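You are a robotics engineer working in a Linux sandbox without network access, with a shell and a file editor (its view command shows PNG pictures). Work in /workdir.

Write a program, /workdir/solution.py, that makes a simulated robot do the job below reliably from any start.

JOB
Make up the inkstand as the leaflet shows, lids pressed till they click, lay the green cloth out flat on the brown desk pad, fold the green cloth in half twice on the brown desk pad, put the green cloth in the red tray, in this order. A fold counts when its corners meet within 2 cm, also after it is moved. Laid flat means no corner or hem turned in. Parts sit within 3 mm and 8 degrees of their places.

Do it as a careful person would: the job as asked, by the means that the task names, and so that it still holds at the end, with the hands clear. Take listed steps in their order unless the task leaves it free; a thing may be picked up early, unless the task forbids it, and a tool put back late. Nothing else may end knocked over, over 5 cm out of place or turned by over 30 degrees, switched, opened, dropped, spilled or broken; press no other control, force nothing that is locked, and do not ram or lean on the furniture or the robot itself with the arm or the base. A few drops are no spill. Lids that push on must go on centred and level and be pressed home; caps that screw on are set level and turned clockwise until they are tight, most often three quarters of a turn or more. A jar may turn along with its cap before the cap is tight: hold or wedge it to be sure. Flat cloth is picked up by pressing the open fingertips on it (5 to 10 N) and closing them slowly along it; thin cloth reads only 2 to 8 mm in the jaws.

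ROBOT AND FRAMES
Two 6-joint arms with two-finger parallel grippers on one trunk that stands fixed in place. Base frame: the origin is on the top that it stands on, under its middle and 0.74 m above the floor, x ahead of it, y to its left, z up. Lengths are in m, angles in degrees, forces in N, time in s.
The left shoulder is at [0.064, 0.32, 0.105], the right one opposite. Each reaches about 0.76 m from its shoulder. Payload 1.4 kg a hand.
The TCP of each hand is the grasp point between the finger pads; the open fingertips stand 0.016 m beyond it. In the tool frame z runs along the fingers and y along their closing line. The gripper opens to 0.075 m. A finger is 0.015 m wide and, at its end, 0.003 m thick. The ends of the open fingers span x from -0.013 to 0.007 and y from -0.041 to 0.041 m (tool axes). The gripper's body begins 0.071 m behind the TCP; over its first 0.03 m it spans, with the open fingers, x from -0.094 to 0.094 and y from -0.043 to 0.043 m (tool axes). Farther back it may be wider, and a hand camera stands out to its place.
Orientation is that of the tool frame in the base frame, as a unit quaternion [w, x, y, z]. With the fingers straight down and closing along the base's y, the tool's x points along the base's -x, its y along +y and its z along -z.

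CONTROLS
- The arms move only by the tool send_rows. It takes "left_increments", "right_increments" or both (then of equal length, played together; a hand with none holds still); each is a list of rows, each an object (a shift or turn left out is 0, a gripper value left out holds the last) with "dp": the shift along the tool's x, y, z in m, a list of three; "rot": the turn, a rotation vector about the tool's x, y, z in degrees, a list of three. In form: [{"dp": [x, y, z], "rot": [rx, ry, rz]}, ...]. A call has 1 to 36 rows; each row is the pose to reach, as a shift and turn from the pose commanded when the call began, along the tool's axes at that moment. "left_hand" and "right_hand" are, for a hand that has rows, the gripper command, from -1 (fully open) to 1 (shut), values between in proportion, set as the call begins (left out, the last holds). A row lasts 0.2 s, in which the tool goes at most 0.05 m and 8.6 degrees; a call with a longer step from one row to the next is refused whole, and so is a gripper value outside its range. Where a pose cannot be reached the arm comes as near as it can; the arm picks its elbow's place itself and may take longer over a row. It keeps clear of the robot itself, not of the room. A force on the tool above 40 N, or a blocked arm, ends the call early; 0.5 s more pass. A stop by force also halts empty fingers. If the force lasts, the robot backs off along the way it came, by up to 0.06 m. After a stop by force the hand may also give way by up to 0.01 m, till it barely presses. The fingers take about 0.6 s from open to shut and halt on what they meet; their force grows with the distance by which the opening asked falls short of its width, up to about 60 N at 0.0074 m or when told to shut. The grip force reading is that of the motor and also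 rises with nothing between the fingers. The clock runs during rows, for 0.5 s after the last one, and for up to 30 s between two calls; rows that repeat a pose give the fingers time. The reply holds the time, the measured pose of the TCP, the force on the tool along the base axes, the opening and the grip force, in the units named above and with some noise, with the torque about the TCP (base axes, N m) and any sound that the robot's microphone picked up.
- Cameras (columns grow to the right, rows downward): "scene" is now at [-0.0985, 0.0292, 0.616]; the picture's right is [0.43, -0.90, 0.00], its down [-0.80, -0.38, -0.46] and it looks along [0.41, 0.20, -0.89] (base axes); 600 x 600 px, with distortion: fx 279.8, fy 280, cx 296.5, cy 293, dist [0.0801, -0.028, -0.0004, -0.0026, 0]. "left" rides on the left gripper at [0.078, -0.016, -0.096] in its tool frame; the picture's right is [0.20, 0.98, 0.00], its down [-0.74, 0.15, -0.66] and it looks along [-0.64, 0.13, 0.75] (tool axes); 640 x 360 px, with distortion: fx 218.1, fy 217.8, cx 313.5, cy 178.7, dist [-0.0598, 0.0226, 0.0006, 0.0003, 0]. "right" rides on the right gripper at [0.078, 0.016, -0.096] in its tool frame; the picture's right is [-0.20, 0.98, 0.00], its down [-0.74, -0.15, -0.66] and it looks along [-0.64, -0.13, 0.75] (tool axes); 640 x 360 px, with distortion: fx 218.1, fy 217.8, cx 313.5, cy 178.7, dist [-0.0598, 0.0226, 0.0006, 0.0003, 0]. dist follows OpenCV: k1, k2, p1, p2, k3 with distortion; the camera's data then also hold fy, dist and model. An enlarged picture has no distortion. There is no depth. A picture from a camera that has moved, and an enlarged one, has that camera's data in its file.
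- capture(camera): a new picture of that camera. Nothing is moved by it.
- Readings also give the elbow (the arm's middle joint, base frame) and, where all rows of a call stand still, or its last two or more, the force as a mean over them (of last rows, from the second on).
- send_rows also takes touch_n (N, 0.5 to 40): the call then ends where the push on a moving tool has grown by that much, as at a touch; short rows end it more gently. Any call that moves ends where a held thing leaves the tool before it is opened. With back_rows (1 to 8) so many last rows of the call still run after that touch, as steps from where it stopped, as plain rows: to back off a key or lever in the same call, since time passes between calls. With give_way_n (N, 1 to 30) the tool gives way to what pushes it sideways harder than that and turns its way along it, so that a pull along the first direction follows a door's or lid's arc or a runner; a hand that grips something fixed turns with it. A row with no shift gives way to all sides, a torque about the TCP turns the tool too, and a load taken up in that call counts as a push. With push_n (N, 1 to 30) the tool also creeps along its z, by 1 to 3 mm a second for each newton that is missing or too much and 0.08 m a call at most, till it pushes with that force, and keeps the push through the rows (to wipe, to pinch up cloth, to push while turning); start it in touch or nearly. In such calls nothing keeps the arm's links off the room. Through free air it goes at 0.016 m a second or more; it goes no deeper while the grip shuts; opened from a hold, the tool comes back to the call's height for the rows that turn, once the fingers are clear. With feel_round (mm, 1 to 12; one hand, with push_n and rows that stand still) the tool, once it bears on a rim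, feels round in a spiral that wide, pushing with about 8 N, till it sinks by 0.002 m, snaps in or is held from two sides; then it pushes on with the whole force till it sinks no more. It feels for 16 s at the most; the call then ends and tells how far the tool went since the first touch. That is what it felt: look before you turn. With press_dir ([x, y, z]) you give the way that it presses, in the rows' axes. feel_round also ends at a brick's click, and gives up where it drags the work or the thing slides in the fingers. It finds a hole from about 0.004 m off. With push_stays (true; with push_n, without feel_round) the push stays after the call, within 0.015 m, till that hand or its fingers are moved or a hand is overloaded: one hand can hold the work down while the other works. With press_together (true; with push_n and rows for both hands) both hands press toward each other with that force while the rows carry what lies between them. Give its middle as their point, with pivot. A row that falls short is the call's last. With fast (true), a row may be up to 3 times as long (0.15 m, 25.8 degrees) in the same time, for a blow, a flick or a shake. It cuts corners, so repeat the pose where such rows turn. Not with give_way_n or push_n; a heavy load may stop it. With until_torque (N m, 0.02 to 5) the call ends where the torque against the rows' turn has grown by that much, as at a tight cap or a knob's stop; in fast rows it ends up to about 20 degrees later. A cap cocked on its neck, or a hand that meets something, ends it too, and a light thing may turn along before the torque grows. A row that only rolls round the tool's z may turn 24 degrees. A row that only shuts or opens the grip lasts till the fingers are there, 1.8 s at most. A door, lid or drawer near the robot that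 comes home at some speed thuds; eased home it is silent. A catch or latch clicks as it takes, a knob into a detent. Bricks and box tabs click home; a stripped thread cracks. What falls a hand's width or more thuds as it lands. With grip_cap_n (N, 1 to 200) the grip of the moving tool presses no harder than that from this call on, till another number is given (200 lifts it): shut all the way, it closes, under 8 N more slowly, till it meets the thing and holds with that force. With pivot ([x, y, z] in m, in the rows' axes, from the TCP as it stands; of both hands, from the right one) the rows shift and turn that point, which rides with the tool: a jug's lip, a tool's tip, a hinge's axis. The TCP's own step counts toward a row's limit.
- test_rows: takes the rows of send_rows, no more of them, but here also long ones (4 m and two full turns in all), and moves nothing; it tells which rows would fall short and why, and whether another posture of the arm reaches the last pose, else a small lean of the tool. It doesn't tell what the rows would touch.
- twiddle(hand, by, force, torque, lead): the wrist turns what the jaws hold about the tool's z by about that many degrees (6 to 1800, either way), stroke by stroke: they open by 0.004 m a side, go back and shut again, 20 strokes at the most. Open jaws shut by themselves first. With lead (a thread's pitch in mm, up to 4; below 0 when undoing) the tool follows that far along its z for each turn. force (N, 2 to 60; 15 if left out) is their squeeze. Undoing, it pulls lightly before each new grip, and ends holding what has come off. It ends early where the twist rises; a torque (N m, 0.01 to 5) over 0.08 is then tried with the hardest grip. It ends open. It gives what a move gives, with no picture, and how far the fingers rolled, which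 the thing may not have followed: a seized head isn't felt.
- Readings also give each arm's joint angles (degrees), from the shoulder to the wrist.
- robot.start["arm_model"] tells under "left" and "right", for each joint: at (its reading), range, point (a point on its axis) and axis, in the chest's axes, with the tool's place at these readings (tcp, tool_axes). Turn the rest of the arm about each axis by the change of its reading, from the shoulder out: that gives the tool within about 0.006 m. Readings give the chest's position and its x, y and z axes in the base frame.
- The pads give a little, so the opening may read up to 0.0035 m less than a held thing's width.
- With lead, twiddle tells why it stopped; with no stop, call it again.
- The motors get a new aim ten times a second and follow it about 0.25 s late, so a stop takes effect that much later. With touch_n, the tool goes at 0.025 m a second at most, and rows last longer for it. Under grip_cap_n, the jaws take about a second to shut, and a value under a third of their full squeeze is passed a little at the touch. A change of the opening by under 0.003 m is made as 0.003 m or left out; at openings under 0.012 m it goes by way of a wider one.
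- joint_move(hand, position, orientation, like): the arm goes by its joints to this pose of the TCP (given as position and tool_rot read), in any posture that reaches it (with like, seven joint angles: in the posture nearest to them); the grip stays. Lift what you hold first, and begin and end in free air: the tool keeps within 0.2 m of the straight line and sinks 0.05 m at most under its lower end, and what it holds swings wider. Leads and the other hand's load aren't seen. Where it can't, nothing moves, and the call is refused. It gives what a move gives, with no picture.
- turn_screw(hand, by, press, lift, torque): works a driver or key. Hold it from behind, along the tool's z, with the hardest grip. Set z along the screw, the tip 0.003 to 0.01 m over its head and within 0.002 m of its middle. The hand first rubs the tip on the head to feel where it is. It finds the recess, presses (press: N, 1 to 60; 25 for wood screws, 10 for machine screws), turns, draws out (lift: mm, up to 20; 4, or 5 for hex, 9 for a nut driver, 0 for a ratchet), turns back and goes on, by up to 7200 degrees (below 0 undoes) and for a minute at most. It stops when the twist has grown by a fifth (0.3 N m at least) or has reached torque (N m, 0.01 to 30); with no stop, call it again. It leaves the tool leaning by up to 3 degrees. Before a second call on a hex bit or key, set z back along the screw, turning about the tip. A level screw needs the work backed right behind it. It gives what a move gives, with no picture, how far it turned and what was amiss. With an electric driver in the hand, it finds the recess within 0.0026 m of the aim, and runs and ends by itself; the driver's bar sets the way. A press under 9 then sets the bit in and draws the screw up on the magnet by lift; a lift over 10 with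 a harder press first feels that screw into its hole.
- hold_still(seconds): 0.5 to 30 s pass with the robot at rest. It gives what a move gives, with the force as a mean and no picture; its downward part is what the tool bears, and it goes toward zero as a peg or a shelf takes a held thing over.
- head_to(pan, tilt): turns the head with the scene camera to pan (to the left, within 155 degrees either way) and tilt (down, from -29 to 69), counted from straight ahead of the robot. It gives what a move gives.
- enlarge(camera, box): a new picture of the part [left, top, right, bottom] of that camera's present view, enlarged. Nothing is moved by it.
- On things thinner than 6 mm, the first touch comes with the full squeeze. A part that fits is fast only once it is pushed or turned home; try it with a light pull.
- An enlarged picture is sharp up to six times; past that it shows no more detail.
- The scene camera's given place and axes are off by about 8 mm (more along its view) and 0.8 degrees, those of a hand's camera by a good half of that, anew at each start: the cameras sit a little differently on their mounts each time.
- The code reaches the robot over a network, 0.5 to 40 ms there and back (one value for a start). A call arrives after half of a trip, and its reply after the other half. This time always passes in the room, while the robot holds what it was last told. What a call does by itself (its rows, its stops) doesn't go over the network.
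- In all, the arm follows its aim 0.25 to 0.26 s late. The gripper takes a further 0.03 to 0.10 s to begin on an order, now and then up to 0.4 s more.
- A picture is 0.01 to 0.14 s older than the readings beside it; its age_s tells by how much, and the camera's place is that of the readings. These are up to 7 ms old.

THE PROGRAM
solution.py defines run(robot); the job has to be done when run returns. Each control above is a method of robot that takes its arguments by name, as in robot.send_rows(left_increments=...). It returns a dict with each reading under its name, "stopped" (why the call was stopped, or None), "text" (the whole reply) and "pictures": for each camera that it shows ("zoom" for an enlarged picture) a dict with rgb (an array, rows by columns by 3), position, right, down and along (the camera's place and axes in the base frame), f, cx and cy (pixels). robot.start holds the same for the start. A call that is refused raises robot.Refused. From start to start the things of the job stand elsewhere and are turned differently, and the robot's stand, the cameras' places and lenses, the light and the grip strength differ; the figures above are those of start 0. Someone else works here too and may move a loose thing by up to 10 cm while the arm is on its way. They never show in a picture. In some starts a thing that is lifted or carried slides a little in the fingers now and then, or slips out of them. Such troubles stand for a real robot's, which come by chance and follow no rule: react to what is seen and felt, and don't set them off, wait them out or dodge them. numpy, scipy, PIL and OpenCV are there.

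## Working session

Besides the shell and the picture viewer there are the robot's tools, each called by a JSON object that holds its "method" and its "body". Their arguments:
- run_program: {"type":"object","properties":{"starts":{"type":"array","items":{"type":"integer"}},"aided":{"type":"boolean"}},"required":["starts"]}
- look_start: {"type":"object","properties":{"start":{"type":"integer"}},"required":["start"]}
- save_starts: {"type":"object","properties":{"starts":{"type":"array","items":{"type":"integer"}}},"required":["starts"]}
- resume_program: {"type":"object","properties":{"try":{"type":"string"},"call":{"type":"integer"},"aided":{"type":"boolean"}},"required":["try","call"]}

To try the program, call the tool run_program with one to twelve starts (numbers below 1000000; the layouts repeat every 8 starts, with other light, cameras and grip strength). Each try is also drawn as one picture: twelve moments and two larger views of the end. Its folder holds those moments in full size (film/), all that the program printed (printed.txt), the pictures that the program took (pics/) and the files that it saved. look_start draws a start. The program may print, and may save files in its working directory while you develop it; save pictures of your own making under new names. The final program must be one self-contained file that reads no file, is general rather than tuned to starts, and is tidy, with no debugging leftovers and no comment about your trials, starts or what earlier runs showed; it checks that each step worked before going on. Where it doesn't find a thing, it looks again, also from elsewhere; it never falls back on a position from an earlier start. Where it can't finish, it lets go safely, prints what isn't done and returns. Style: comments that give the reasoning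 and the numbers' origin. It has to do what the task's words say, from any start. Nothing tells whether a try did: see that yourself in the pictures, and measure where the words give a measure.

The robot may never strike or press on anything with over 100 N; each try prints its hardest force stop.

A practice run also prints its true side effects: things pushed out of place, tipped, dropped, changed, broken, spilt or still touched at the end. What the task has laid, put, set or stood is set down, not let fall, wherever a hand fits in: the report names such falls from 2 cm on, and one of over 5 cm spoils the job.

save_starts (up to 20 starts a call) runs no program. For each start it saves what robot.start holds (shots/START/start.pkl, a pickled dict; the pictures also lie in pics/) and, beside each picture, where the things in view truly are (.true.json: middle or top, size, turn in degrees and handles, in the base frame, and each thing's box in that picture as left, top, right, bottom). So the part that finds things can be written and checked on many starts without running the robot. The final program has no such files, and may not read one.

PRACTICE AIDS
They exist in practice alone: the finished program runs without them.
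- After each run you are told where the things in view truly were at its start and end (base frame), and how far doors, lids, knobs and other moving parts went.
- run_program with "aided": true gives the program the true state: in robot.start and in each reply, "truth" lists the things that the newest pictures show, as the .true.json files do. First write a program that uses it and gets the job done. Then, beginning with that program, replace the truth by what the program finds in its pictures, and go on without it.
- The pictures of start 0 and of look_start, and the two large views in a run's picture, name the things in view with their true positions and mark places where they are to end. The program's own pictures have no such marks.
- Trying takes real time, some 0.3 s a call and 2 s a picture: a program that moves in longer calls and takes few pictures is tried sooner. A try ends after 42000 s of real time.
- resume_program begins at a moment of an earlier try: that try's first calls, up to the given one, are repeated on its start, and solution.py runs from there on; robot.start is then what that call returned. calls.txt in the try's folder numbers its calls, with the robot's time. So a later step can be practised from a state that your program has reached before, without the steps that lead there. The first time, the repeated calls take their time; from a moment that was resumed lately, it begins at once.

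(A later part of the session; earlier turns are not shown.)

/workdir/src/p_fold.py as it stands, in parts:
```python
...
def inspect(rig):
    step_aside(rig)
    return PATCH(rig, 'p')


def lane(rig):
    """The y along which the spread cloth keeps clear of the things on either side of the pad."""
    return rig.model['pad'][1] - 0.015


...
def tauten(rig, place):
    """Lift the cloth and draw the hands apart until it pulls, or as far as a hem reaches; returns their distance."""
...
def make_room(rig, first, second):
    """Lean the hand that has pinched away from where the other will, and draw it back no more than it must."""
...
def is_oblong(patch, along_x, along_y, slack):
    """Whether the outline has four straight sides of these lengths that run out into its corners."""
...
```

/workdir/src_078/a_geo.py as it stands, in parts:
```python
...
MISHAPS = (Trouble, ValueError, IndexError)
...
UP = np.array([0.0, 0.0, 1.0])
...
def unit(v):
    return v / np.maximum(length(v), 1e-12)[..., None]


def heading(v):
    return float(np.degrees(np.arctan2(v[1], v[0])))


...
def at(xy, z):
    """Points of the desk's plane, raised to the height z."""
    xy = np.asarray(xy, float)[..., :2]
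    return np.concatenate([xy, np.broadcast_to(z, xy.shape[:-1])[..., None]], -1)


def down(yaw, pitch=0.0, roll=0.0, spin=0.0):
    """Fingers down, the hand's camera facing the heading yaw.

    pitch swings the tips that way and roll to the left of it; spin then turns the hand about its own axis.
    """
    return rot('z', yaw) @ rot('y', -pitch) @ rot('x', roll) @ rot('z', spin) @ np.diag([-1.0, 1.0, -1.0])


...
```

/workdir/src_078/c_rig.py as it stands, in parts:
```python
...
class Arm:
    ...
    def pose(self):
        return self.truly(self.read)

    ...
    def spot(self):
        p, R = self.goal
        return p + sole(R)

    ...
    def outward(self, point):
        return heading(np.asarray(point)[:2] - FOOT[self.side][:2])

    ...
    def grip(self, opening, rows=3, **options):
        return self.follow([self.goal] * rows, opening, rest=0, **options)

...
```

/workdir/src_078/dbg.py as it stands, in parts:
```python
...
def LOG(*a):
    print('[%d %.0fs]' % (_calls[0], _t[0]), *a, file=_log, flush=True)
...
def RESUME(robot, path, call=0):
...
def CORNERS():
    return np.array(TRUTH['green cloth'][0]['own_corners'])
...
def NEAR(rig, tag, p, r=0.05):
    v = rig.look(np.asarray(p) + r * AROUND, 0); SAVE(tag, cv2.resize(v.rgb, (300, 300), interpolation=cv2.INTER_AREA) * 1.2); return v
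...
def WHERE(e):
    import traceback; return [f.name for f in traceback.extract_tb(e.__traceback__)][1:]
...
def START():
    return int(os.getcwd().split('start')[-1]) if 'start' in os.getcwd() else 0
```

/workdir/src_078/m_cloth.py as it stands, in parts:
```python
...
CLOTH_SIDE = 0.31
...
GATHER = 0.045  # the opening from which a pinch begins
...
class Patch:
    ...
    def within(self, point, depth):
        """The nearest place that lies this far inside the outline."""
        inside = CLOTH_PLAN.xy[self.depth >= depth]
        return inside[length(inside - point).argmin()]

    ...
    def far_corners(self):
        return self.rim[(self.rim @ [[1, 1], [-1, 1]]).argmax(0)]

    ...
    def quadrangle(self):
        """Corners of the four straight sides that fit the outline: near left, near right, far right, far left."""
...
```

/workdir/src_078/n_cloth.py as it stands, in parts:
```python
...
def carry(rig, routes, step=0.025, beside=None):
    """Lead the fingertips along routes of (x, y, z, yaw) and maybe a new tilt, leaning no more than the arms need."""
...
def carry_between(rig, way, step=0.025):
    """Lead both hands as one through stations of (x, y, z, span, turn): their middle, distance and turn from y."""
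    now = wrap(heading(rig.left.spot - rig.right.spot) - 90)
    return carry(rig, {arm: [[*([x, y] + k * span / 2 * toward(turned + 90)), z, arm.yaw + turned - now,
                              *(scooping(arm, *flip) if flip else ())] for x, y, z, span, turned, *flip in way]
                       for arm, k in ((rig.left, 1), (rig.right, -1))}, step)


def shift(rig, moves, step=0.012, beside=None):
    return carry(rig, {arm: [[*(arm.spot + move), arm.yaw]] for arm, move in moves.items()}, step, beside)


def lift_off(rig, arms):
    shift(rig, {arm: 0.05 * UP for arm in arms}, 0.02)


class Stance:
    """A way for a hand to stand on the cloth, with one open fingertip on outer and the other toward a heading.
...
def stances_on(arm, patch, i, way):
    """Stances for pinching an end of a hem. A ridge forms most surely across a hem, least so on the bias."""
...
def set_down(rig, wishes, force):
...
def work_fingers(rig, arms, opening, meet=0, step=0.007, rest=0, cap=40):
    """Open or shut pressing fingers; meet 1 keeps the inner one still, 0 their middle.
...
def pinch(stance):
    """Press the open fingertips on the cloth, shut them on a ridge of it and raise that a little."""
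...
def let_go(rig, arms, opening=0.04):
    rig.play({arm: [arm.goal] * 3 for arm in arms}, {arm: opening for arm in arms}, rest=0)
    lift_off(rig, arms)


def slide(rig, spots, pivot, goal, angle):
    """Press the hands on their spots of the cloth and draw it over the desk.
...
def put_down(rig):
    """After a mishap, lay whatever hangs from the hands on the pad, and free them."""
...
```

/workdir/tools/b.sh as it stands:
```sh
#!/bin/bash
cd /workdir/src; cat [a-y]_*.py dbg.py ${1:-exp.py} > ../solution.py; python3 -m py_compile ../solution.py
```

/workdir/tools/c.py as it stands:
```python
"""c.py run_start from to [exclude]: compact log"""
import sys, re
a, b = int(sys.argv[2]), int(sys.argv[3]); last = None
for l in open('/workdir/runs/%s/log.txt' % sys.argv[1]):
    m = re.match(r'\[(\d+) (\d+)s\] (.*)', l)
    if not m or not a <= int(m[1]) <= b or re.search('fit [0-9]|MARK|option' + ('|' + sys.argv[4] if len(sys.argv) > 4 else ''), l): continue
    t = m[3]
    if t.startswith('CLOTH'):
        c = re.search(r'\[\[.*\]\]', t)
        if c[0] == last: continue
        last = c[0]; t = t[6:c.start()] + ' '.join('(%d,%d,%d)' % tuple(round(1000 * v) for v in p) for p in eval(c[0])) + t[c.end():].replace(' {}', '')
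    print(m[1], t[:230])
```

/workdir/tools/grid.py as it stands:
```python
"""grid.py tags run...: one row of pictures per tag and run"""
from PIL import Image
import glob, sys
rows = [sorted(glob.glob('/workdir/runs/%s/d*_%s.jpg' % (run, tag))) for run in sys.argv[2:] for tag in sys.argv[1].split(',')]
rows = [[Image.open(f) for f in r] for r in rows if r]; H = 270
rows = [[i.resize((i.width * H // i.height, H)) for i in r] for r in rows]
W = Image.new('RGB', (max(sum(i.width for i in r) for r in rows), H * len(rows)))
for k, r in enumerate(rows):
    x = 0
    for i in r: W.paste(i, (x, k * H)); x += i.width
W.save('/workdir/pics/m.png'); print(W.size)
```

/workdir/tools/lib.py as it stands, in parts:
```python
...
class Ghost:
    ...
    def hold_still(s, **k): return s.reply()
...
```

{"method": "resume_program", "body": {"try": "078_start33", "call": 360, "aided": true}}

```text
start 33: the program ran to its end; ended at 699 s after 74 calls; force stops 0; side effects: none; picture: runs/083_start33/film.png
truly, at the start (base frame, m): inkstand base middle [0.113, 0.559, 0.015], turned 86.0 degrees; inkwell middle [0.294, 0.633, 0.027], turned 88.0 degrees; pen socket middle [0.374, 0.513, 0.022], turned 83.0 degrees; desk pen middle [0.346, 0.465, 0.066], turned 83.0 degrees; inkwell middle [0.366, 0.624, 0.027], turned 79.0 degrees; pen socket middle [0.26, 0.527, 0.022], turned 83.0 degrees; desk pen middle [0.275, 0.474, 0.066], turned 83.0 degrees; sand shaker middle [0.317, 0.52, 0.028], turned 83.0 degrees; inkwell lid middle [0.358, 0.564, 0.015], turned 83.0 degrees; inkwell lid middle [0.287, 0.573, 0.015], turned 83.0 degrees; green cloth middle [0.185, 0.217, 0.025], its own corners [[0.276, 0.157, 0.006], [0.256, 0.236, 0.001], [0.128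, 0.3, 0.001], [0.152, 0.144, 0.001]], 18% lying open; brown desk pad top [0.2, 0.215, 0.0], turned 90.0 degrees; red tray inside top [0.264, -0.156, 0.005], turned 95.0 degrees; red tray middle [0.264, -0.156, 0.011], turned 95.0 degrees; inkstand parts tray middle [0.321, 0.554, 0.019], turned 83.0 degrees; inkstand leaflet middle [-0.153, 0.447, 0.133], turned 82.0 degrees
truly, at the end (base frame, m): inkstand base middle [0.113, 0.559, 0.015], turned 86.0 degrees; inkwell middle [0.109, 0.511, 0.034], turned 86.0 degrees; pen socket middle [0.12, 0.658, 0.029], turned 91.0 degrees; desk pen middle [0.106, 0.464, 0.079], turned 138.0 degrees; inkwell middle [0.117, 0.607, 0.034], turned 86.0 degrees; pen socket middle [0.106, 0.461, 0.029], turned 120.0 degrees; desk pen middle [0.121, 0.656, 0.079], turned 125.0 degrees; sand shaker middle [0.113, 0.559, 0.035], turned 90.0 degrees; inkwell lid middle [0.109, 0.511, 0.056], turned 169.0 degrees; inkwell lid middle [0.117, 0.607, 0.056], turned 153.0 degrees; green cloth middle [0.348, 0.201, -0.005], its own corners [[0.453, 0.047, -0.065], [0.467, 0.358, -0.054], [0.191, 0.348, 0.001], [0.205, 0.055, 0.021]], 80% lying open; brown desk pad top [0.2, 0.215, 0.0], turned 90.0 degrees; red tray inside top [0.264, -0.156, 0.005], turned 95.0 degrees; red tray middle [0.264, -0.156, 0.011], turned 95.0 degrees; inkstand parts tray middle [0.321, 0.554, 0.019], turned 83.0 degrees
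```

{"method": "resume_program", "body": {"try": "078_start26", "call": 674, "aided": true}}

```text
start 26: the program ran to its end; ended at 1398 s after 166 calls; force stops 0; side effects: none; picture: runs/084_start26/film.png
truly, at the start (base frame, m): inkstand base middle [0.108, 0.549, 0.015], turned 91.0 degrees; inkwell middle [0.267, 0.623, 0.027], turned 97.0 degrees; pen socket middle [0.364, 0.516, 0.022], turned 92.0 degrees; desk pen middle [0.344, 0.465, 0.066], turned 92.0 degrees; inkwell middle [0.339, 0.625, 0.027], turned 88.0 degrees; pen socket middle [0.249, 0.513, 0.022], turned 92.0 degrees; desk pen middle [0.272, 0.463, 0.066], turned 92.0 degrees; sand shaker middle [0.307, 0.515, 0.028], turned 92.0 degrees; inkwell lid middle [0.341, 0.565, 0.015], turned 92.0 degrees; inkwell lid middle [0.269, 0.563, 0.015], turned 92.0 degrees; green cloth middle [0.185, 0.217, 0.025], its own corners [[0.276, 0.157, 0.006], [0.256, 0.236, 0.001], [0.128, 0.3, 0.001], [0.152, 0.144, 0.001]], 18% lying open; brown desk pad top [0.2, 0.215, 0.0], turned 90.0 degrees; red tray inside top [0.275, -0.128, 0.005], turned 69.0 degrees; red tray middle [0.275, -0.128, 0.011], turned 69.0 degrees; inkstand leaflet middle [-0.145, 0.495, 0.133], turned 89.0 degrees; inkstand parts tray middle [0.306, 0.549, 0.019], turned 92.0 degrees
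truly, at the end (base frame, m): inkstand base middle [0.108, 0.549, 0.015], turned 91.0 degrees; inkwell middle [0.11, 0.5, 0.034], turned 91.0 degrees; pen socket middle [0.106, 0.648, 0.029], turned 91.0 degrees; desk pen middle [0.112, 0.451, 0.079], turned 151.0 degrees; inkwell middle [0.108, 0.596, 0.034], turned 91.0 degrees; pen socket middle [0.112, 0.451, 0.029], turned 113.0 degrees; desk pen middle [0.106, 0.645, 0.079], turned 137.0 degrees; sand shaker middle [0.109, 0.549, 0.035], turned 89.0 degrees; inkwell lid middle [0.108, 0.596, 0.056], turned 123.0 degrees; inkwell lid middle [0.11, 0.5, 0.056], turned 157.0 degrees; green cloth middle [0.36, 0.207, -0.007], its own corners [[0.242, 0.372, 0.001], [0.228, 0.101, 0.012], [0.459, 0.02, -0.026], [0.462, 0.322, -0.097]], 72% lying open; brown desk pad top [0.2, 0.215, 0.0], turned 90.0 degrees; red tray inside top [0.275, -0.128, 0.005], turned 69.0 degrees; inkstand parts tray middle [0.306, 0.549, 0.019], turned 92.0 degrees; red tray middle [0.275, -0.128, 0.011], turned 69.0 degrees
```

```bash
cd /workdir; grep -h -E "stroke|TROUBLE|oblong|>>|FAIL" runs/083_start33/log.txt runs/084_start26/log.txt | cut -c1-250; python3 tools/grid.py hang,p,near,pulled 083_start33 084_start26
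```

```text
[399 655s]    >> send_rows ['left hand out of reach, approached as far as the arm can: row 2 (row 2: joint 4 at its end (1 is at the shoulder); short by 0.016 m and 0.0 degrees)']
[399 655s] TROUBLE a pose was out of reach
[403 659s]    >> send_rows ['left hand out of reach, approached as far as the arm can: row 2 (row 2: joint 4 at its end (1 is at the shoulder); short by 0.069 m and 0.0 degrees)']
[403 659s] TROUBLE a pose was out of reach
[407 662s]    >> send_rows ['left hand out of reach, approached as far as the arm can: row 1 (row 1: joint 4 at its end (1 is at the shoulder); short by 0.032 m and 0.0 degrees)']
[407 662s] TROUBLE a pose was out of reach
[411 666s]    >> send_rows ['left hand out of reach, approached as far as the arm can: row 1 (row 1: joint 4 at its end (1 is at the shoulder); short by 0.047 m and 0.0 degrees)']
[411 666s] TROUBLE a pose was out of reach
[425 695s] oblong off [ -4. -87.   4. -46.] blunt [10.  4.  3.  2.] ragged 9 skew 3.0 [0.3252 0.2025]
[426 695s] TROUBLE index 568 is out of bounds for axis 0 with size 549 ['stances_on']
[430 698s] oblong off [ -4. -87.   4. -46.] blunt [10.  5.  3.  2.] ragged 9 skew 3.1 [0.3251 0.2024]
[431 698s] TROUBLE index 568 is out of bounds for axis 0 with size 550 ['stances_on']
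[433 698s] oblong off [ -4. -87.   3. -46.] blunt [10.  5.  3.  2.] ragged 9 skew 3.0 [0.3252 0.2025]
[730 1222s]    >> send_rows ['left hand out of reach, approached as far as the arm can: row 2 (row 2: joint 4 at its end (1 is at the shoulder); short by 0.005 m and 0.0 degrees)']
[730 1222s] TROUBLE a pose was out of reach
[734 1226s]    >> send_rows ['left hand out of reach, approached as far as the arm can: row 2 (row 2: joint 4 at its end (1 is at the shoulder); short by 0.079 m and 1.0 degrees)']
[734 1226s] TROUBLE a pose was out of reach
[738 1229s]    >> send_rows ['left hand out of reach, approached as far as the arm can: row 1 (row 1: joint 4 at its end (1 is at the shoulder); short by 0.035 m and 0.0 degrees)']
[738 1229s] TROUBLE a pose was out of reach
[742 1233s]    >> send_rows ['left hand out of reach, approached as far as the arm can: row 1 (row 1: joint 4 at its end (1 is at the shoulder); short by 0.048 m and 1.0 degrees)']
[742 1233s] TROUBLE a pose was out of reach
[756 1262s] oblong off [  7. -78.   1. -80.] blunt [ 6. 15.  2.  1.] ragged 13 skew 0.8 [0.33   0.2017]
[786 1306s] stroke [(array([-0.8,  3. , -3. ]), 0.002), (array([-0.2, -7. ,  3.3]), 0.0017)]
[787 1307s] stroke [(array([ 3.8, 11.3,  2.8]), 0.002), (array([ 0.9, -9.3,  3.5]), 0.002)]
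[788 1309s] stroke [(array([ 1.6, 11.2, -0.8]), 0.002), (array([ -2.6, -10. ,  -2.4]), 0.0026)]
[797 1328s] oblong off [ -16.  -86.   10. -112.] blunt [5. 6. 3. 4.] ragged 7 skew 8.4 [0.3434 0.2057]
[828 1375s] stroke [(array([ 0.2,  6.4, -1.3]), 0.002), (array([ 0.9, -6.7,  2.8]), 0.0023)]
[829 1377s] stroke [(array([-1. ,  6.5, -4.9]), 0.002), (array([-2.3, -9.9, -2. ]), 0.0023)]
[830 1378s] stroke [(array([ 2.1, 15. ,  0.7]), 0.002), (array([  1.7, -10.2,   5.2]), 0.0023)]
[839 1398s] oblong off [ -24.  -74.   11. -101.] blunt [5. 3. 3. 3.] ragged 5 skew 9.6 [0.339  0.2076]
(1980, 1890)
```

View /workdir/pics/m.png

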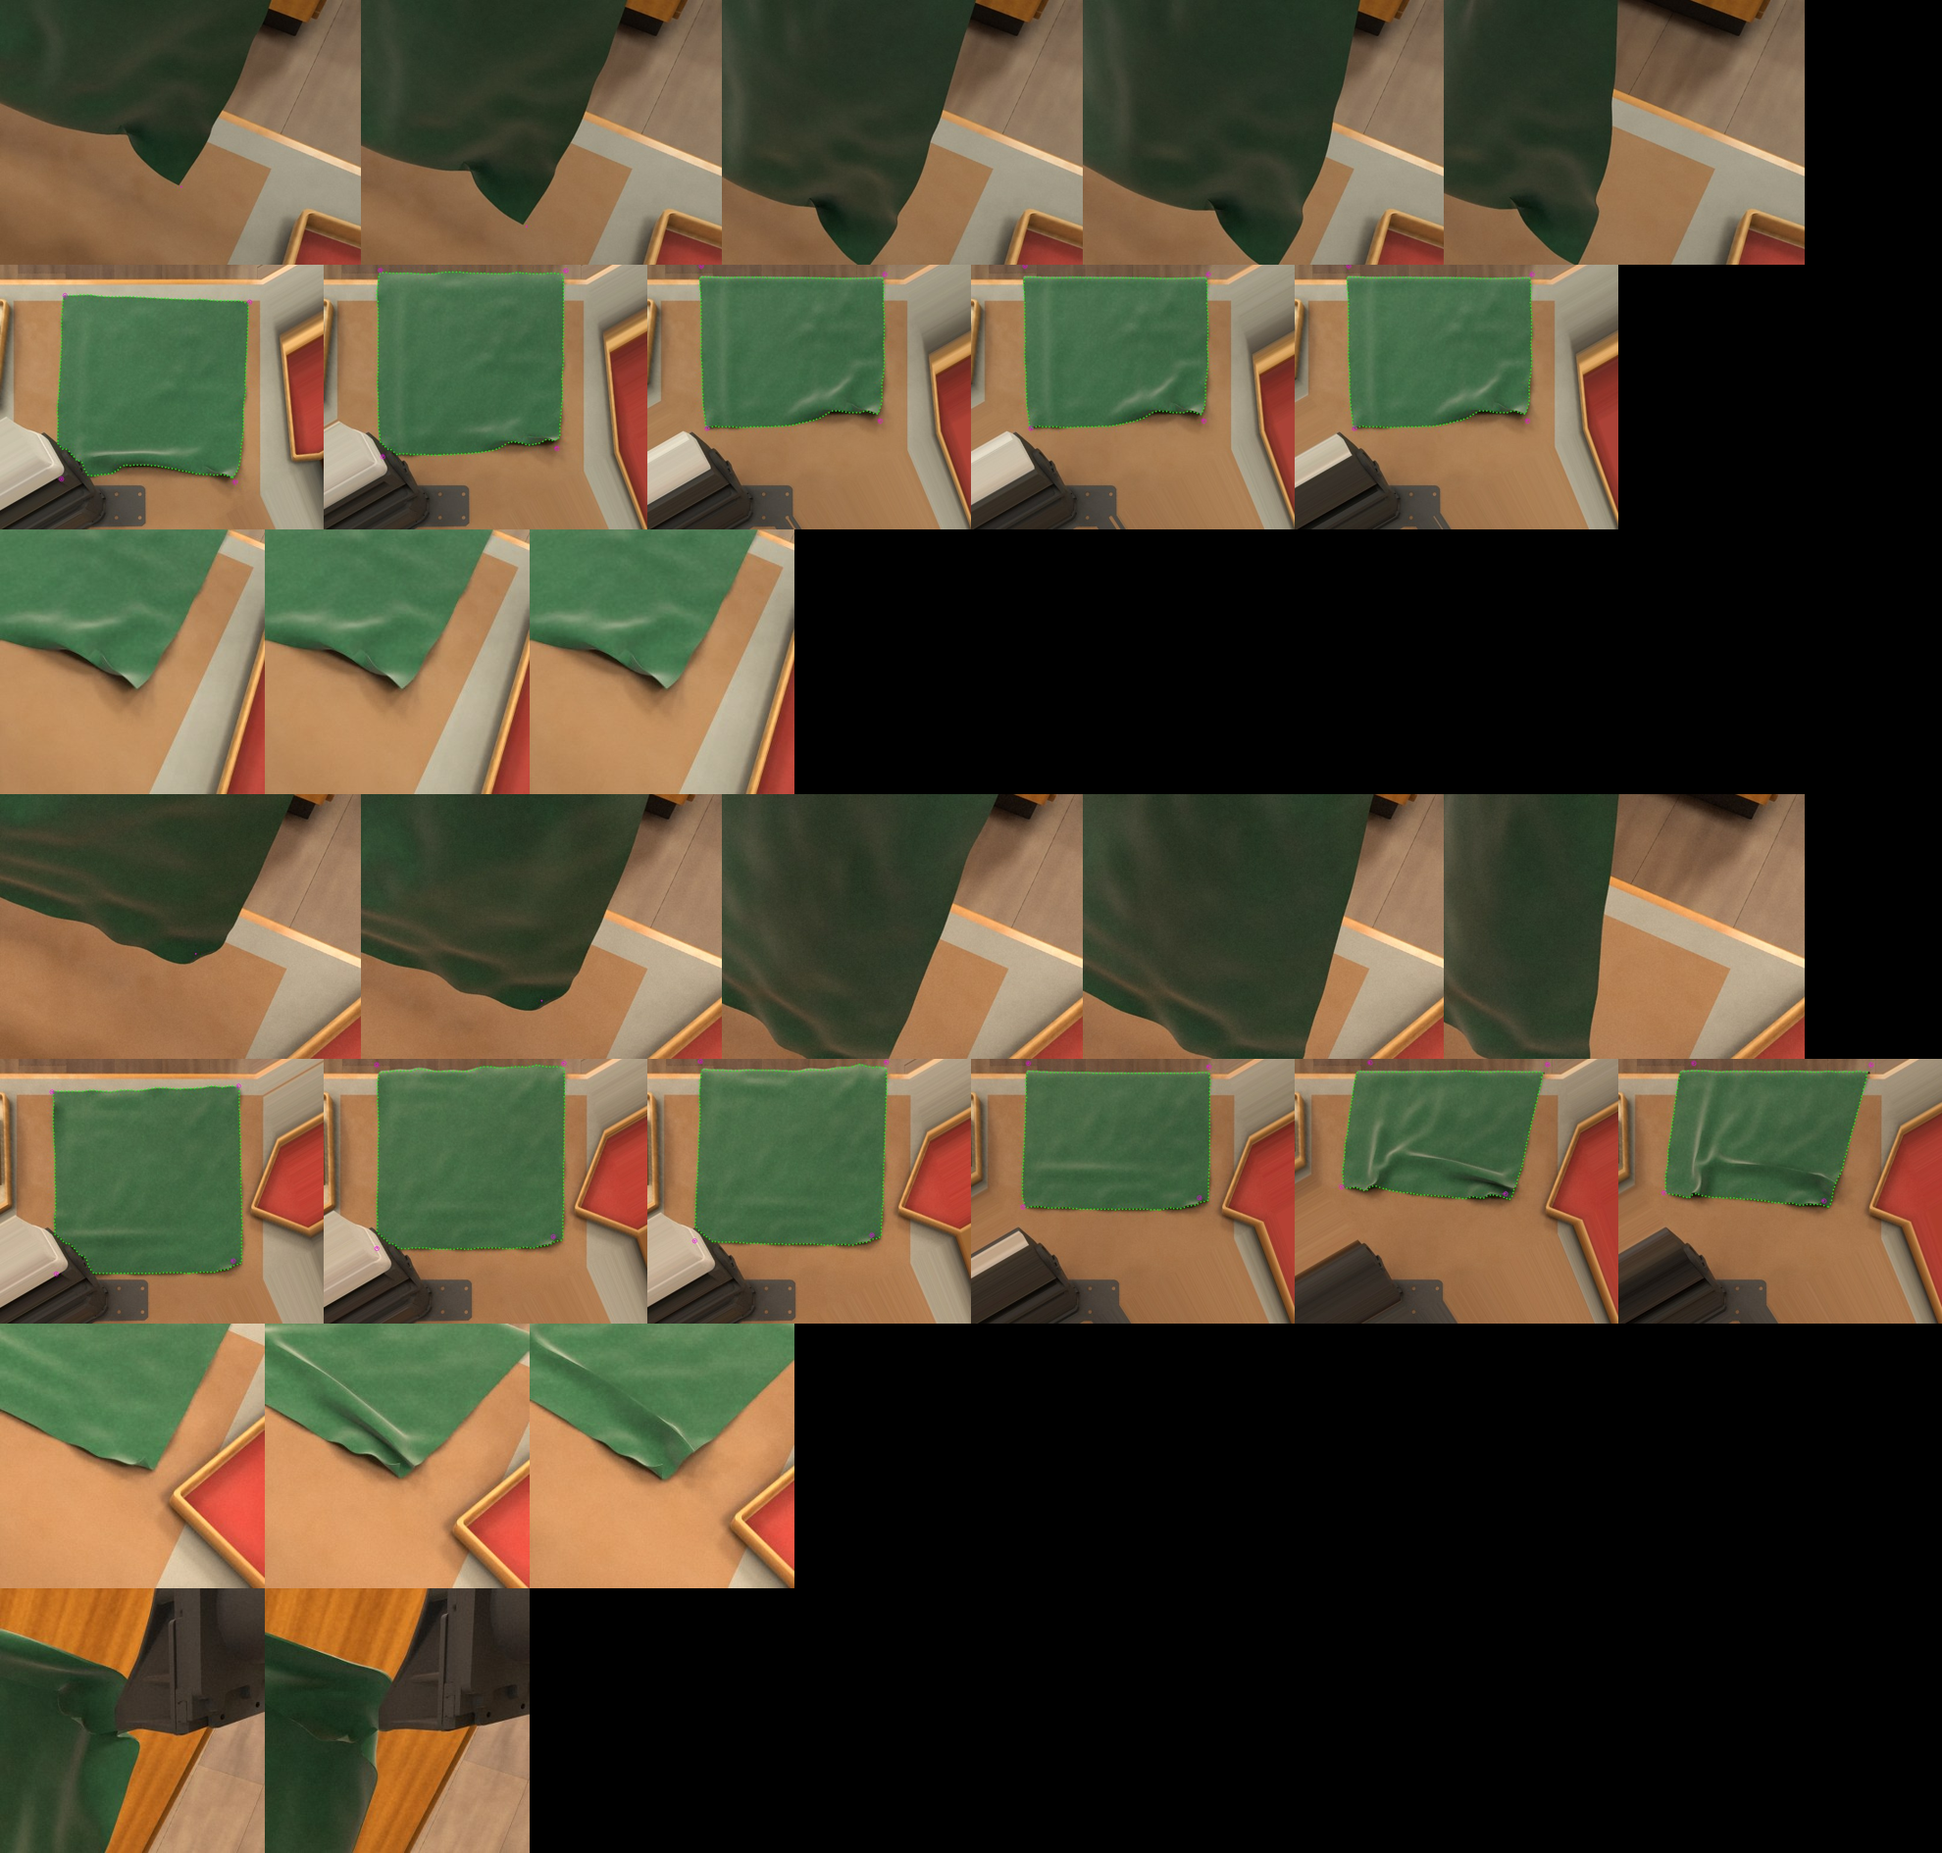

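```bash
cd /workdir && cat > src/exp_knot.txt <<'EOF'
def brush(rig, arm, start, end, z):
    arm.yaw, arm.tilt, arm.opening = arm.outward(start), (0, 0, 0), 0.004
    set_down(rig, {arm: (at(start, 0.04), down(arm.yaw))}, 3)
    floor = arm.spot[2]
    shift(rig, {arm: 0.012 * UP}); shift(rig, {arm: (z - 0.012) * UP}, 0.003)
    carry(rig, {arm: [[*end, floor + z, arm.yaw]]}, 0.01)
    lift_off(rig, [arm])

def main(robot):
    call = {33: 360, 26: 674}[START()]
    rig, _ = RESUME(robot, '/workdir/runs/078_start%d/mark_spread%d.pkl' % (START(), call))
    y = lane(rig)
    patch = inspect(rig); ends = patch.far_corners()
    slide(rig, dict(zip(rig.arms, ends + [[-0.09, 0.02], [-0.09, -0.02]])), ends.mean(0), ends.mean(0) + [0.07, 0], 0)
    N = 2 if START() == 33 else 5
    for k in range(N + 1):
        patch = inspect(rig); q = patch.quadrangle(); is_oblong(patch, CLOTH_SIDE, CLOTH_SIDE, 0.011)
        c, u, v = q[1], unit(q[0] - q[1]), unit(q[2] - q[1])
        NEAR(rig, 'near', at(c + 0.02 * (u + v), 0), 0.04)
        if k == N: break
        try:
            if START() == 26:
                d = -unit([u + v, u, v, u + v, u][k]); mid = c + 0.012 * (u + v)
                brush(rig, rig.right, mid - 0.03 * d, mid + 0.03 * d, 0.004 if k < 3 else 0.002); continue
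            i, j = (patch.rim @ [[-1, -1], [-1, 1]]).argmax(0)
            outer = patch.within(patch.rim[i], 0.008) if k == 0 else CORNERS()[3][:2] + 0.008 * (u + v)
            right = min((Stance(rig.right, outer, heading(v), p, 1, 0) for p in range(-32, 50, 8)), key=lambda s: s.cost)
            left = min(stances_on(rig.left, patch, (j + 20) % len(patch.rim), 1), key=lambda s: s.cost)
            pinch(right); make_room(rig, right, left); pinch(left)
            span = tauten(rig, np.array([rig.brink - 0.06, y, 0.32]))
            for more in (0.03, 0.05, 0.07, 0.085):
                carry_between(rig, [(rig.brink - 0.06, y, 0.32, span + more, 0)]); LOG('stroke', [(a.force, a.width) for a in rig.arms])
            NEAR(rig, 'near', rig.right.tips, 0.04)
            way = [(-0.06, 0.32), (0.035, 0.28), (0.04, 0.12), (-0.04, 0.04), (-0.20, 0.02)]
            carry_between(rig, [(rig.brink + x, y, z, span, 0) for x, z in way])
            let_go(rig, rig.arms)
        except MISHAPS as t: LOG('TROUBLE', t, WHERE(t)); put_down(rig)
EOF
tools/b.sh exp_knot.txt
```

```text
(no output)
```

{"method": "resume_program", "body": {"try": "078_start33", "call": 360, "aided": true}}

```text
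start 33: the program ran to its end; ended at 763 s after 102 calls; force stops 0; side effects: none; picture: runs/085_start33/film.png
truly, at the start (base frame, m): inkstand base middle [0.113, 0.559, 0.015], turned 86.0 degrees; inkwell middle [0.294, 0.633, 0.027], turned 88.0 degrees; pen socket middle [0.374, 0.513, 0.022], turned 83.0 degrees; desk pen middle [0.346, 0.465, 0.066], turned 83.0 degrees; inkwell middle [0.366, 0.624, 0.027], turned 79.0 degrees; pen socket middle [0.26, 0.527, 0.022], turned 83.0 degrees; desk pen middle [0.275, 0.474, 0.066], turned 83.0 degrees; sand shaker middle [0.317, 0.52, 0.028], turned 83.0 degrees; inkwell lid middle [0.358, 0.564, 0.015], turned 83.0 degrees; inkwell lid middle [0.287, 0.573, 0.015], turned 83.0 degrees; green cloth middle [0.185, 0.217, 0.025], its own corners [[0.276, 0.157, 0.006], [0.256, 0.236, 0.001], [0.128, 0.3, 0.001], [0.152, 0.144, 0.001]], 18% lying open; brown desk pad top [0.2, 0.215, 0.0], turned 90.0 degrees; red tray inside top [0.264, -0.156, 0.005], turned 95.0 degrees; red tray middle [0.264, -0.156, 0.011], turned 95.0 degrees; inkstand parts tray middle [0.321, 0.554, 0.019], turned 83.0 degrees; inkstand leaflet middle [-0.153, 0.447, 0.133], turned 82.0 degrees
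truly, at the end (base frame, m): inkstand base middle [0.113, 0.559, 0.015], turned 86.0 degrees; inkwell middle [0.109, 0.511, 0.034], turned 86.0 degrees; pen socket middle [0.12, 0.658, 0.029], turned 91.0 degrees; desk pen middle [0.106, 0.464, 0.079], turned 138.0 degrees; inkwell middle [0.117, 0.607, 0.034], turned 86.0 degrees; pen socket middle [0.106, 0.461, 0.029], turned 120.0 degrees; desk pen middle [0.121, 0.656, 0.079], turned 125.0 degrees; sand shaker middle [0.113, 0.559, 0.035], turned 90.0 degrees; inkwell lid middle [0.109, 0.511, 0.056], turned 169.0 degrees; inkwell lid middle [0.117, 0.607, 0.056], turned 153.0 degrees; green cloth middle [0.334, 0.203, 0.0], its own corners [[0.434, 0.013, 0.001], [0.468, 0.315, -0.065], [0.247, 0.327, 0.001], [0.24, 0.091, 0.001]], 76% lying open; brown desk pad top [0.2, 0.215, 0.0], turned 90.0 degrees; red tray inside top [0.264, -0.156, 0.005], turned 95.0 degrees; red tray middle [0.264, -0.156, 0.011], turned 95.0 degrees; inkstand parts tray middle [0.321, 0.554, 0.019], turned 83.0 degrees
```

{"method": "resume_program", "body": {"try": "078_start26", "call": 674, "aided": true}}

```text
start 26: the program ran to its end; ended at 1251 s after 76 calls; force stops 0; side effects: signing cloth is still touched; picture: runs/086_start26/film.png
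truly, at the start (base frame, m): inkstand base middle [0.108, 0.549, 0.015], turned 91.0 degrees; inkwell middle [0.267, 0.623, 0.027], turned 97.0 degrees; pen socket middle [0.364, 0.516, 0.022], turned 92.0 degrees; desk pen middle [0.344, 0.465, 0.066], turned 92.0 degrees; inkwell middle [0.339, 0.625, 0.027], turned 88.0 degrees; pen socket middle [0.249, 0.513, 0.022], turned 92.0 degrees; desk pen middle [0.272, 0.463, 0.066], turned 92.0 degrees; sand shaker middle [0.307, 0.515, 0.028], turned 92.0 degrees; inkwell lid middle [0.341, 0.565, 0.015], turned 92.0 degrees; inkwell lid middle [0.269, 0.563, 0.015], turned 92.0 degrees; green cloth middle [0.185, 0.217, 0.025], its own corners [[0.276, 0.157, 0.006], [0.256, 0.236, 0.001], [0.128, 0.3, 0.001], [0.152, 0.144, 0.001]], 18% lying open; brown desk pad top [0.2, 0.215, 0.0], turned 90.0 degrees; red tray inside top [0.275, -0.128, 0.005], turned 69.0 degrees; red tray middle [0.275, -0.128, 0.011], turned 69.0 degrees; inkstand leaflet middle [-0.145, 0.495, 0.133], turned 89.0 degrees; inkstand parts tray middle [0.306, 0.549, 0.019], turned 92.0 degrees
truly, at the end (base frame, m): inkstand base middle [0.108, 0.549, 0.015], turned 91.0 degrees; inkwell middle [0.11, 0.5, 0.034], turned 91.0 degrees; pen socket middle [0.106, 0.648, 0.029], turned 91.0 degrees; desk pen middle [0.112, 0.451, 0.079], turned 151.0 degrees; inkwell middle [0.108, 0.596, 0.034], turned 91.0 degrees; pen socket middle [0.112, 0.451, 0.029], turned 113.0 degrees; desk pen middle [0.106, 0.645, 0.079], turned 137.0 degrees; sand shaker middle [0.109, 0.549, 0.035], turned 89.0 degrees; inkwell lid middle [0.108, 0.596, 0.056], turned 123.0 degrees; inkwell lid middle [0.11, 0.5, 0.056], turned 157.0 degrees; green cloth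 middle [0.24, 0.102, 0.006], its own corners [[0.095, 0.215, 0.001], [0.17, -0.048, 0.014], [0.388, -0.035, 0.001], [0.361, 0.276, 0.004]], 78% lying open; brown desk pad top [0.2, 0.215, 0.0], turned 90.0 degrees; red tray inside top [0.275, -0.128, 0.005], turned 69.0 degrees; inkstand parts tray middle [0.306, 0.549, 0.019], turned 92.0 degrees; red tray middle [0.275, -0.128, 0.011], turned 69.0 degrees
```

```bash
cd /workdir; grep -h -E "stroke|TROUBLE|oblong|>>|FAIL" runs/085_start33/log.txt runs/086_start26/log.txt | cut -c1-150; python3 tools/grid.py near 085_start33 086_start26
```

```text
[379 628s] oblong off [  1. -43.   9. -28.] blunt [9. 6. 3. 1.] ragged 8 skew 4.6 [0.3105 0.191 ]
[408 671s] stroke [(array([1.5, 7.5, 2.1]), 0.0018), (array([ 1. , -4.8,  1.1]), 0.0018)]
[409 672s] stroke [(array([0.7, 8.4, 0.7]), 0.0018), (array([ 2.5, -6.4,  2.9]), 0.0018)]
[410 674s] stroke [(array([-0.5, 12.4,  0.7]), 0.0018), (array([ -0.8, -11.5,  -1.5]), 0.0018)]
[411 675s] stroke [(array([ 0.4, 14.6, -0.2]), 0.0018), (array([  0.4, -12.7,  -1. ]), 0.0018)]
[420 694s] oblong off [  1. -84.   2. -91.] blunt [2. 8. 3. 1.] ragged 15 skew 4.7 [0.3372 0.2079]
[449 739s] stroke [(array([0.8, 9.4, 0.8]), 0.0021), (array([-0.3, -7.5, -0.6]), 0.0024)]
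[450 740s] stroke [(array([ 2.5, 11.1, -0.4]), 0.0021), (array([  1.6, -10.6,   4.6]), 0.0024)]
[451 741s] stroke [(array([-2.9,  9.7, -7.3]), 0.0021), (array([ -1.7, -13.2,   0.4]), 0.0024)]
[452 742s] stroke [(array([ 1.7, 17.9, -0.4]), 0.0021), (array([ -2.5, -15.9,   1.5]), 0.0024)]
[461 762s] oblong off [-20. -60.  14. -96.] blunt [10. 11. 15.  2.] ragged 11 skew 9.9 [0.3349 0.2002]
[693 1166s] oblong off [  5. -39.   6. -31.] blunt [ 5. 13.  2.  2.] ragged 11 skew 0.4 [0.3088 0.1989]
[706 1186s] oblong off [  8. -21.   4. -20.] blunt [ 6. 13.  1.  2.] ragged 9 skew 0.1 [0.3054 0.1836]
[718 1205s] oblong off [-23.  -7.   7.   7.] blunt [ 5.  5. 10.  1.] ragged 21 skew 2.3 [0.2944 0.1558]
[720 1208s] TROUBLE the arms have no room ['brush', 'set_down', 'compromise']
[725 1214s] oblong off [-23.  -7.   7.   7.] blunt [ 5.  5. 10.  1.] ragged 21 skew 2.3 [0.2944 0.1559]
[737 1232s] oblong off [-53. -14. -11. -10.] blunt [11.  7. 15.  3.] ragged 39 skew 2.2 [0.2483 0.1224]
[749 1251s] oblong off [-76.  -9. -18. -16.] blunt [12.  7. 17.  6.] ragged 45 skew -0.3 [0.2419 0.1118]
(1620, 540)
```

View /workdir/pics/m.png

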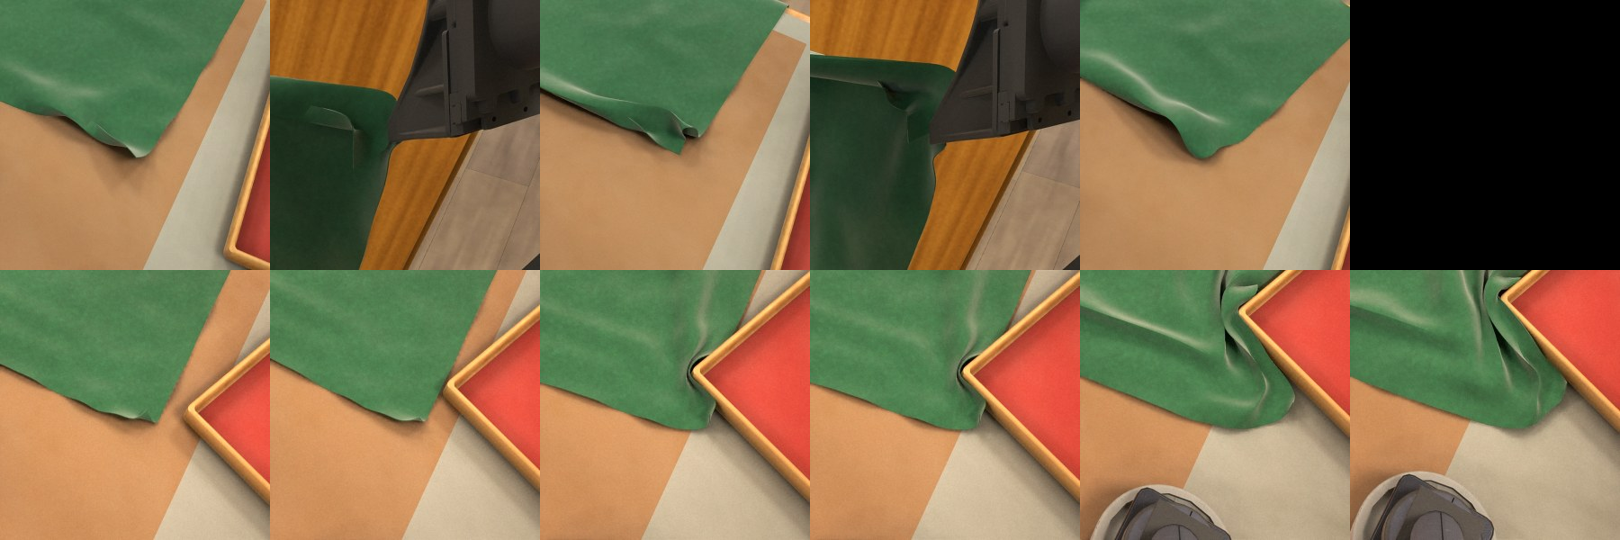

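```bash
cd /workdir && cat > src/exp_soft.txt <<'EOF'
def main(robot):
    rig, _ = RESUME(robot, '/workdir/runs/078_start26/mark_spread674.pkl')
    arm = rig.right; patch = inspect(rig)
    def read(tag):
        r = rig.robot.hold_still(seconds=0.5); LOG('W', tag, r['right_width'], r['right_finger_force'])
    for o in (0.003, 0.002, 0.001, 0.0004, 0.0):
        arm.grip(0.012, grip_cap_n=200); arm.grip(o, grip_cap_n=200); read('empty %.4f' % o)
    stance = Stance(arm, np.array([0.25, 0.12]), 0, 10, 1, 0)
    arm.yaw, arm.tilt, arm.inner, arm.opening = stance.yaw, (stance.pitch, 0, 0), stance.inner, GATHER
    set_down(rig, {arm: (at(stance.spot, 0.08), stance.open.pose[1])}, 7)
    work_fingers(rig, [arm], 0.011, 1, 0.012, cap=200); read('11')
    for o in (0.004, 0.003, 0.002, 0.001, 0.0004, 0.0):
        arm.grip(o, grip_cap_n=200, free=False); read('ridge %.4f' % o); NEAR(rig, 'near', arm.tips, 0.03)
        with contextlib.suppress(Trouble): arm.grip(0.011, free=False)
    for cap in (5, 10, 20, 40):
        arm.grip(0, 1, grip_cap_n=cap, free=False); LOG('W', arm.width); read('cap %d' % cap); read('cap %d' % cap)
        with contextlib.suppress(Trouble): arm.grip(0.011, free=False)
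EOF
tools/b.sh exp_soft.txt
```

```text
(no output)
```

{"method": "resume_program", "body": {"try": "078_start26", "call": 674, "aided": true}}

```text
start 26: the program ran to its end; ended at 1233 s after 66 calls; force stops 0; side effects: signing cloth is still touched; picture: runs/087_start26/film.png
truly, at the start (base frame, m): inkstand base middle [0.108, 0.549, 0.015], turned 91.0 degrees; inkwell middle [0.267, 0.623, 0.027], turned 97.0 degrees; pen socket middle [0.364, 0.516, 0.022], turned 92.0 degrees; desk pen middle [0.344, 0.465, 0.066], turned 92.0 degrees; inkwell middle [0.339, 0.625, 0.027], turned 88.0 degrees; pen socket middle [0.249, 0.513, 0.022], turned 92.0 degrees; desk pen middle [0.272, 0.463, 0.066], turned 92.0 degrees; sand shaker middle [0.307, 0.515, 0.028], turned 92.0 degrees; inkwell lid middle [0.341, 0.565, 0.015], turned 92.0 degrees; inkwell lid middle [0.269, 0.563, 0.015], turned 92.0 degrees; green cloth middle [0.185, 0.217, 0.025], its own corners [[0.276, 0.157, 0.006], [0.256, 0.236, 0.001], [0.128, 0.3, 0.001], [0.152, 0.144, 0.001]], 18% lying open; brown desk pad top [0.2, 0.215, 0.0], turned 90.0 degrees; red tray inside top [0.275, -0.128, 0.005], turned 69.0 degrees; red tray middle [0.275, -0.128, 0.011], turned 69.0 degrees; inkstand leaflet middle [-0.145, 0.495, 0.133], turned 89.0 degrees; inkstand parts tray middle [0.306, 0.549, 0.019], turned 92.0 degrees
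truly, at the end (base frame, m): inkstand base middle [0.108, 0.549, 0.015], turned 91.0 degrees; inkwell middle [0.11, 0.5, 0.034], turned 91.0 degrees; pen socket middle [0.106, 0.648, 0.029], turned 91.0 degrees; desk pen middle [0.112, 0.451, 0.079], turned 151.0 degrees; inkwell middle [0.108, 0.596, 0.034], turned 91.0 degrees; pen socket middle [0.112, 0.451, 0.029], turned 113.0 degrees; desk pen middle [0.106, 0.645, 0.079], turned 137.0 degrees; sand shaker middle [0.109, 0.549, 0.035], turned 89.0 degrees; inkwell lid middle [0.108, 0.596, 0.056], turned 123.0 degrees; inkwell lid middle [0.11, 0.5, 0.056], turned 157.0 degrees; green cloth middle [0.274, 0.196, 0.003], its own corners [[0.107, 0.329, 0.001], [0.168, 0.042, 0.011], [0.427, 0.047, 0.001], [0.413, 0.361, 0.005]], 91% lying open; brown desk pad top [0.2, 0.215, 0.0], turned 90.0 degrees; inkstand parts tray middle [0.306, 0.549, 0.019], turned 92.0 degrees; red tray middle [0.275, -0.128, 0.011], turned 69.0 degrees
```

```bash
cd /workdir; grep -h -E " W |TROUBLE|>>|FAIL" runs/087_start26/log.txt | cut -c1-150; grep -h pinched runs/078_start*/log.txt | awk '{print $4}' | sort | uniq -c | tr '\n' ' '; python3 tools/c.py 078_start33 241 284 | cut -c1-160; python3 tools/c.py 078_start26 545 660 CLOTH| cut -c1-160
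```

```text
[680 1142s] W empty 0.0030 0.002 0.1
[683 1146s] W empty 0.0020 0.002 0.1
[686 1149s] W empty 0.0010 0.0 41.0
[689 1153s] W empty 0.0004 0.0 41.7
[692 1156s] W empty 0.0000 0.0 41.8
[700 1169s] W 11 0.0106 0.1
[702 1172s] W ridge 0.0040 0.0036 1.2
[706 1175s] W ridge 0.0030 0.0023 0.1
[710 1178s] W ridge 0.0020 0.0023 1.2
[714 1192s] W ridge 0.0010 0.002 7.8
[718 1204s] W ridge 0.0004 0.002 10.4
[722 1208s] W ridge 0.0000 0.0017 54.2
[725 1212s] W 0.002
[726 1212s] W cap 5 0.002 6.5
[727 1214s] W cap 5 0.002 6.2
[729 1220s] W 0.002
[730 1222s] W cap 10 0.002 29.9
[731 1223s] W cap 10 0.002 29.3
[733 1225s] W 0.002
[734 1226s] W cap 20 0.002 20.6
[735 1227s] W cap 20 0.002 20.7
[737 1229s] W 0.0017
[738 1230s] W cap 40 0.0017 32.5
[739 1232s] W cap 40 0.0017 32.6
     16 0.0       1 0.001       2 0.0015       7 0.0016       4 0.0017      19 0.0018      11 0.0019      11 0.002      10 0.0021       5 0.0022       9 0.0023       3 0.0024       7 0.0026       2 0.0027       1 0.0028       2 0.0029       1 0.003       1 0.0031       1 0.0033       1 0.0035       1 0.0043       1 0.0049       1 0.0086       1 0.0098       1 0.01       1 0.0105 241 22 p area 0.21 (391,132,9) (369,199,1) (191,265,1) (230,122,1) 0.2 0.063
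241 stance right [0.2534 0.1374] cost 1.23 yaw 96 pitch 8
251 pinched 0.0021
252 stance left [0.2198 0.2494] cost 1.00 yaw 62 pitch 0
262 pinched 0.0015
275    tauten 0.107 -> 0.239 5.6
276 taut (394,27,188) (389,246,59) (403,306,320) (378,83,302) 0.13 0.348
284 25 p area 0.61 (289,23,1) (431,251,1) (135,315,18) (140,71,6) 0.61 0.036
546 creased 3294
546 oblong off [ 5.  4.  4. -3.] blunt [0. 1. 8. 4.] ragged 6 skew 1.0 [0.2539 0.2088]
548 ends [0.4172 0.0665 0.389  0.3756]
560    slide [-0. -1.  0.] [-1.  0. -3.] | [-2.  4.  9.] [-4.  1.  1.] [array([13., -4.,  0.]), array([ 0., -0.,  0.])]
564 ends [0.4442 0.0425 0.449  0.3539]
575    slide [ 2.  0. -0.] [ 0.  1. -4.] | [-5.  2.  6.] [-1.  1.  8.] [array([12., -1.,  0.]), array([0., 0., 0.])]
579 ends [0.4484 0.0427 0.4489 0.354 ]
596 scoop [0.0017, 0.0017] under 0.025 [[0.0017, 0.0017], [0.0017, 0.0017]]
598 lead 0.015761667886426106 0.26514928252145203 (0.02307728043368386, 0.024881574584075028)
602 half None
602 TROUBLE the lower half does not lie smooth ['fold_once']
611 tray [  0.272  -0.128 -21.   ] 0.8288204669952393 [0.275, -0.128, 0.011]
615 ends [0.393  0.0234 0.3853 0.3284]
626    slide [ 1. -3.  0.] [-1. -2. -3.] | [-3. -2.  6.] [-7. -1.  3.] [array([13., -4.,  0.]), array([0., 0., 0.])]
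630 ends [0.4543 0.0467 0.4618 0.3547]
647 scoop [0.0017, 0.0017] under 0.025 [[0.0017, 0.0017], [0.0017, 0.0017]]
```

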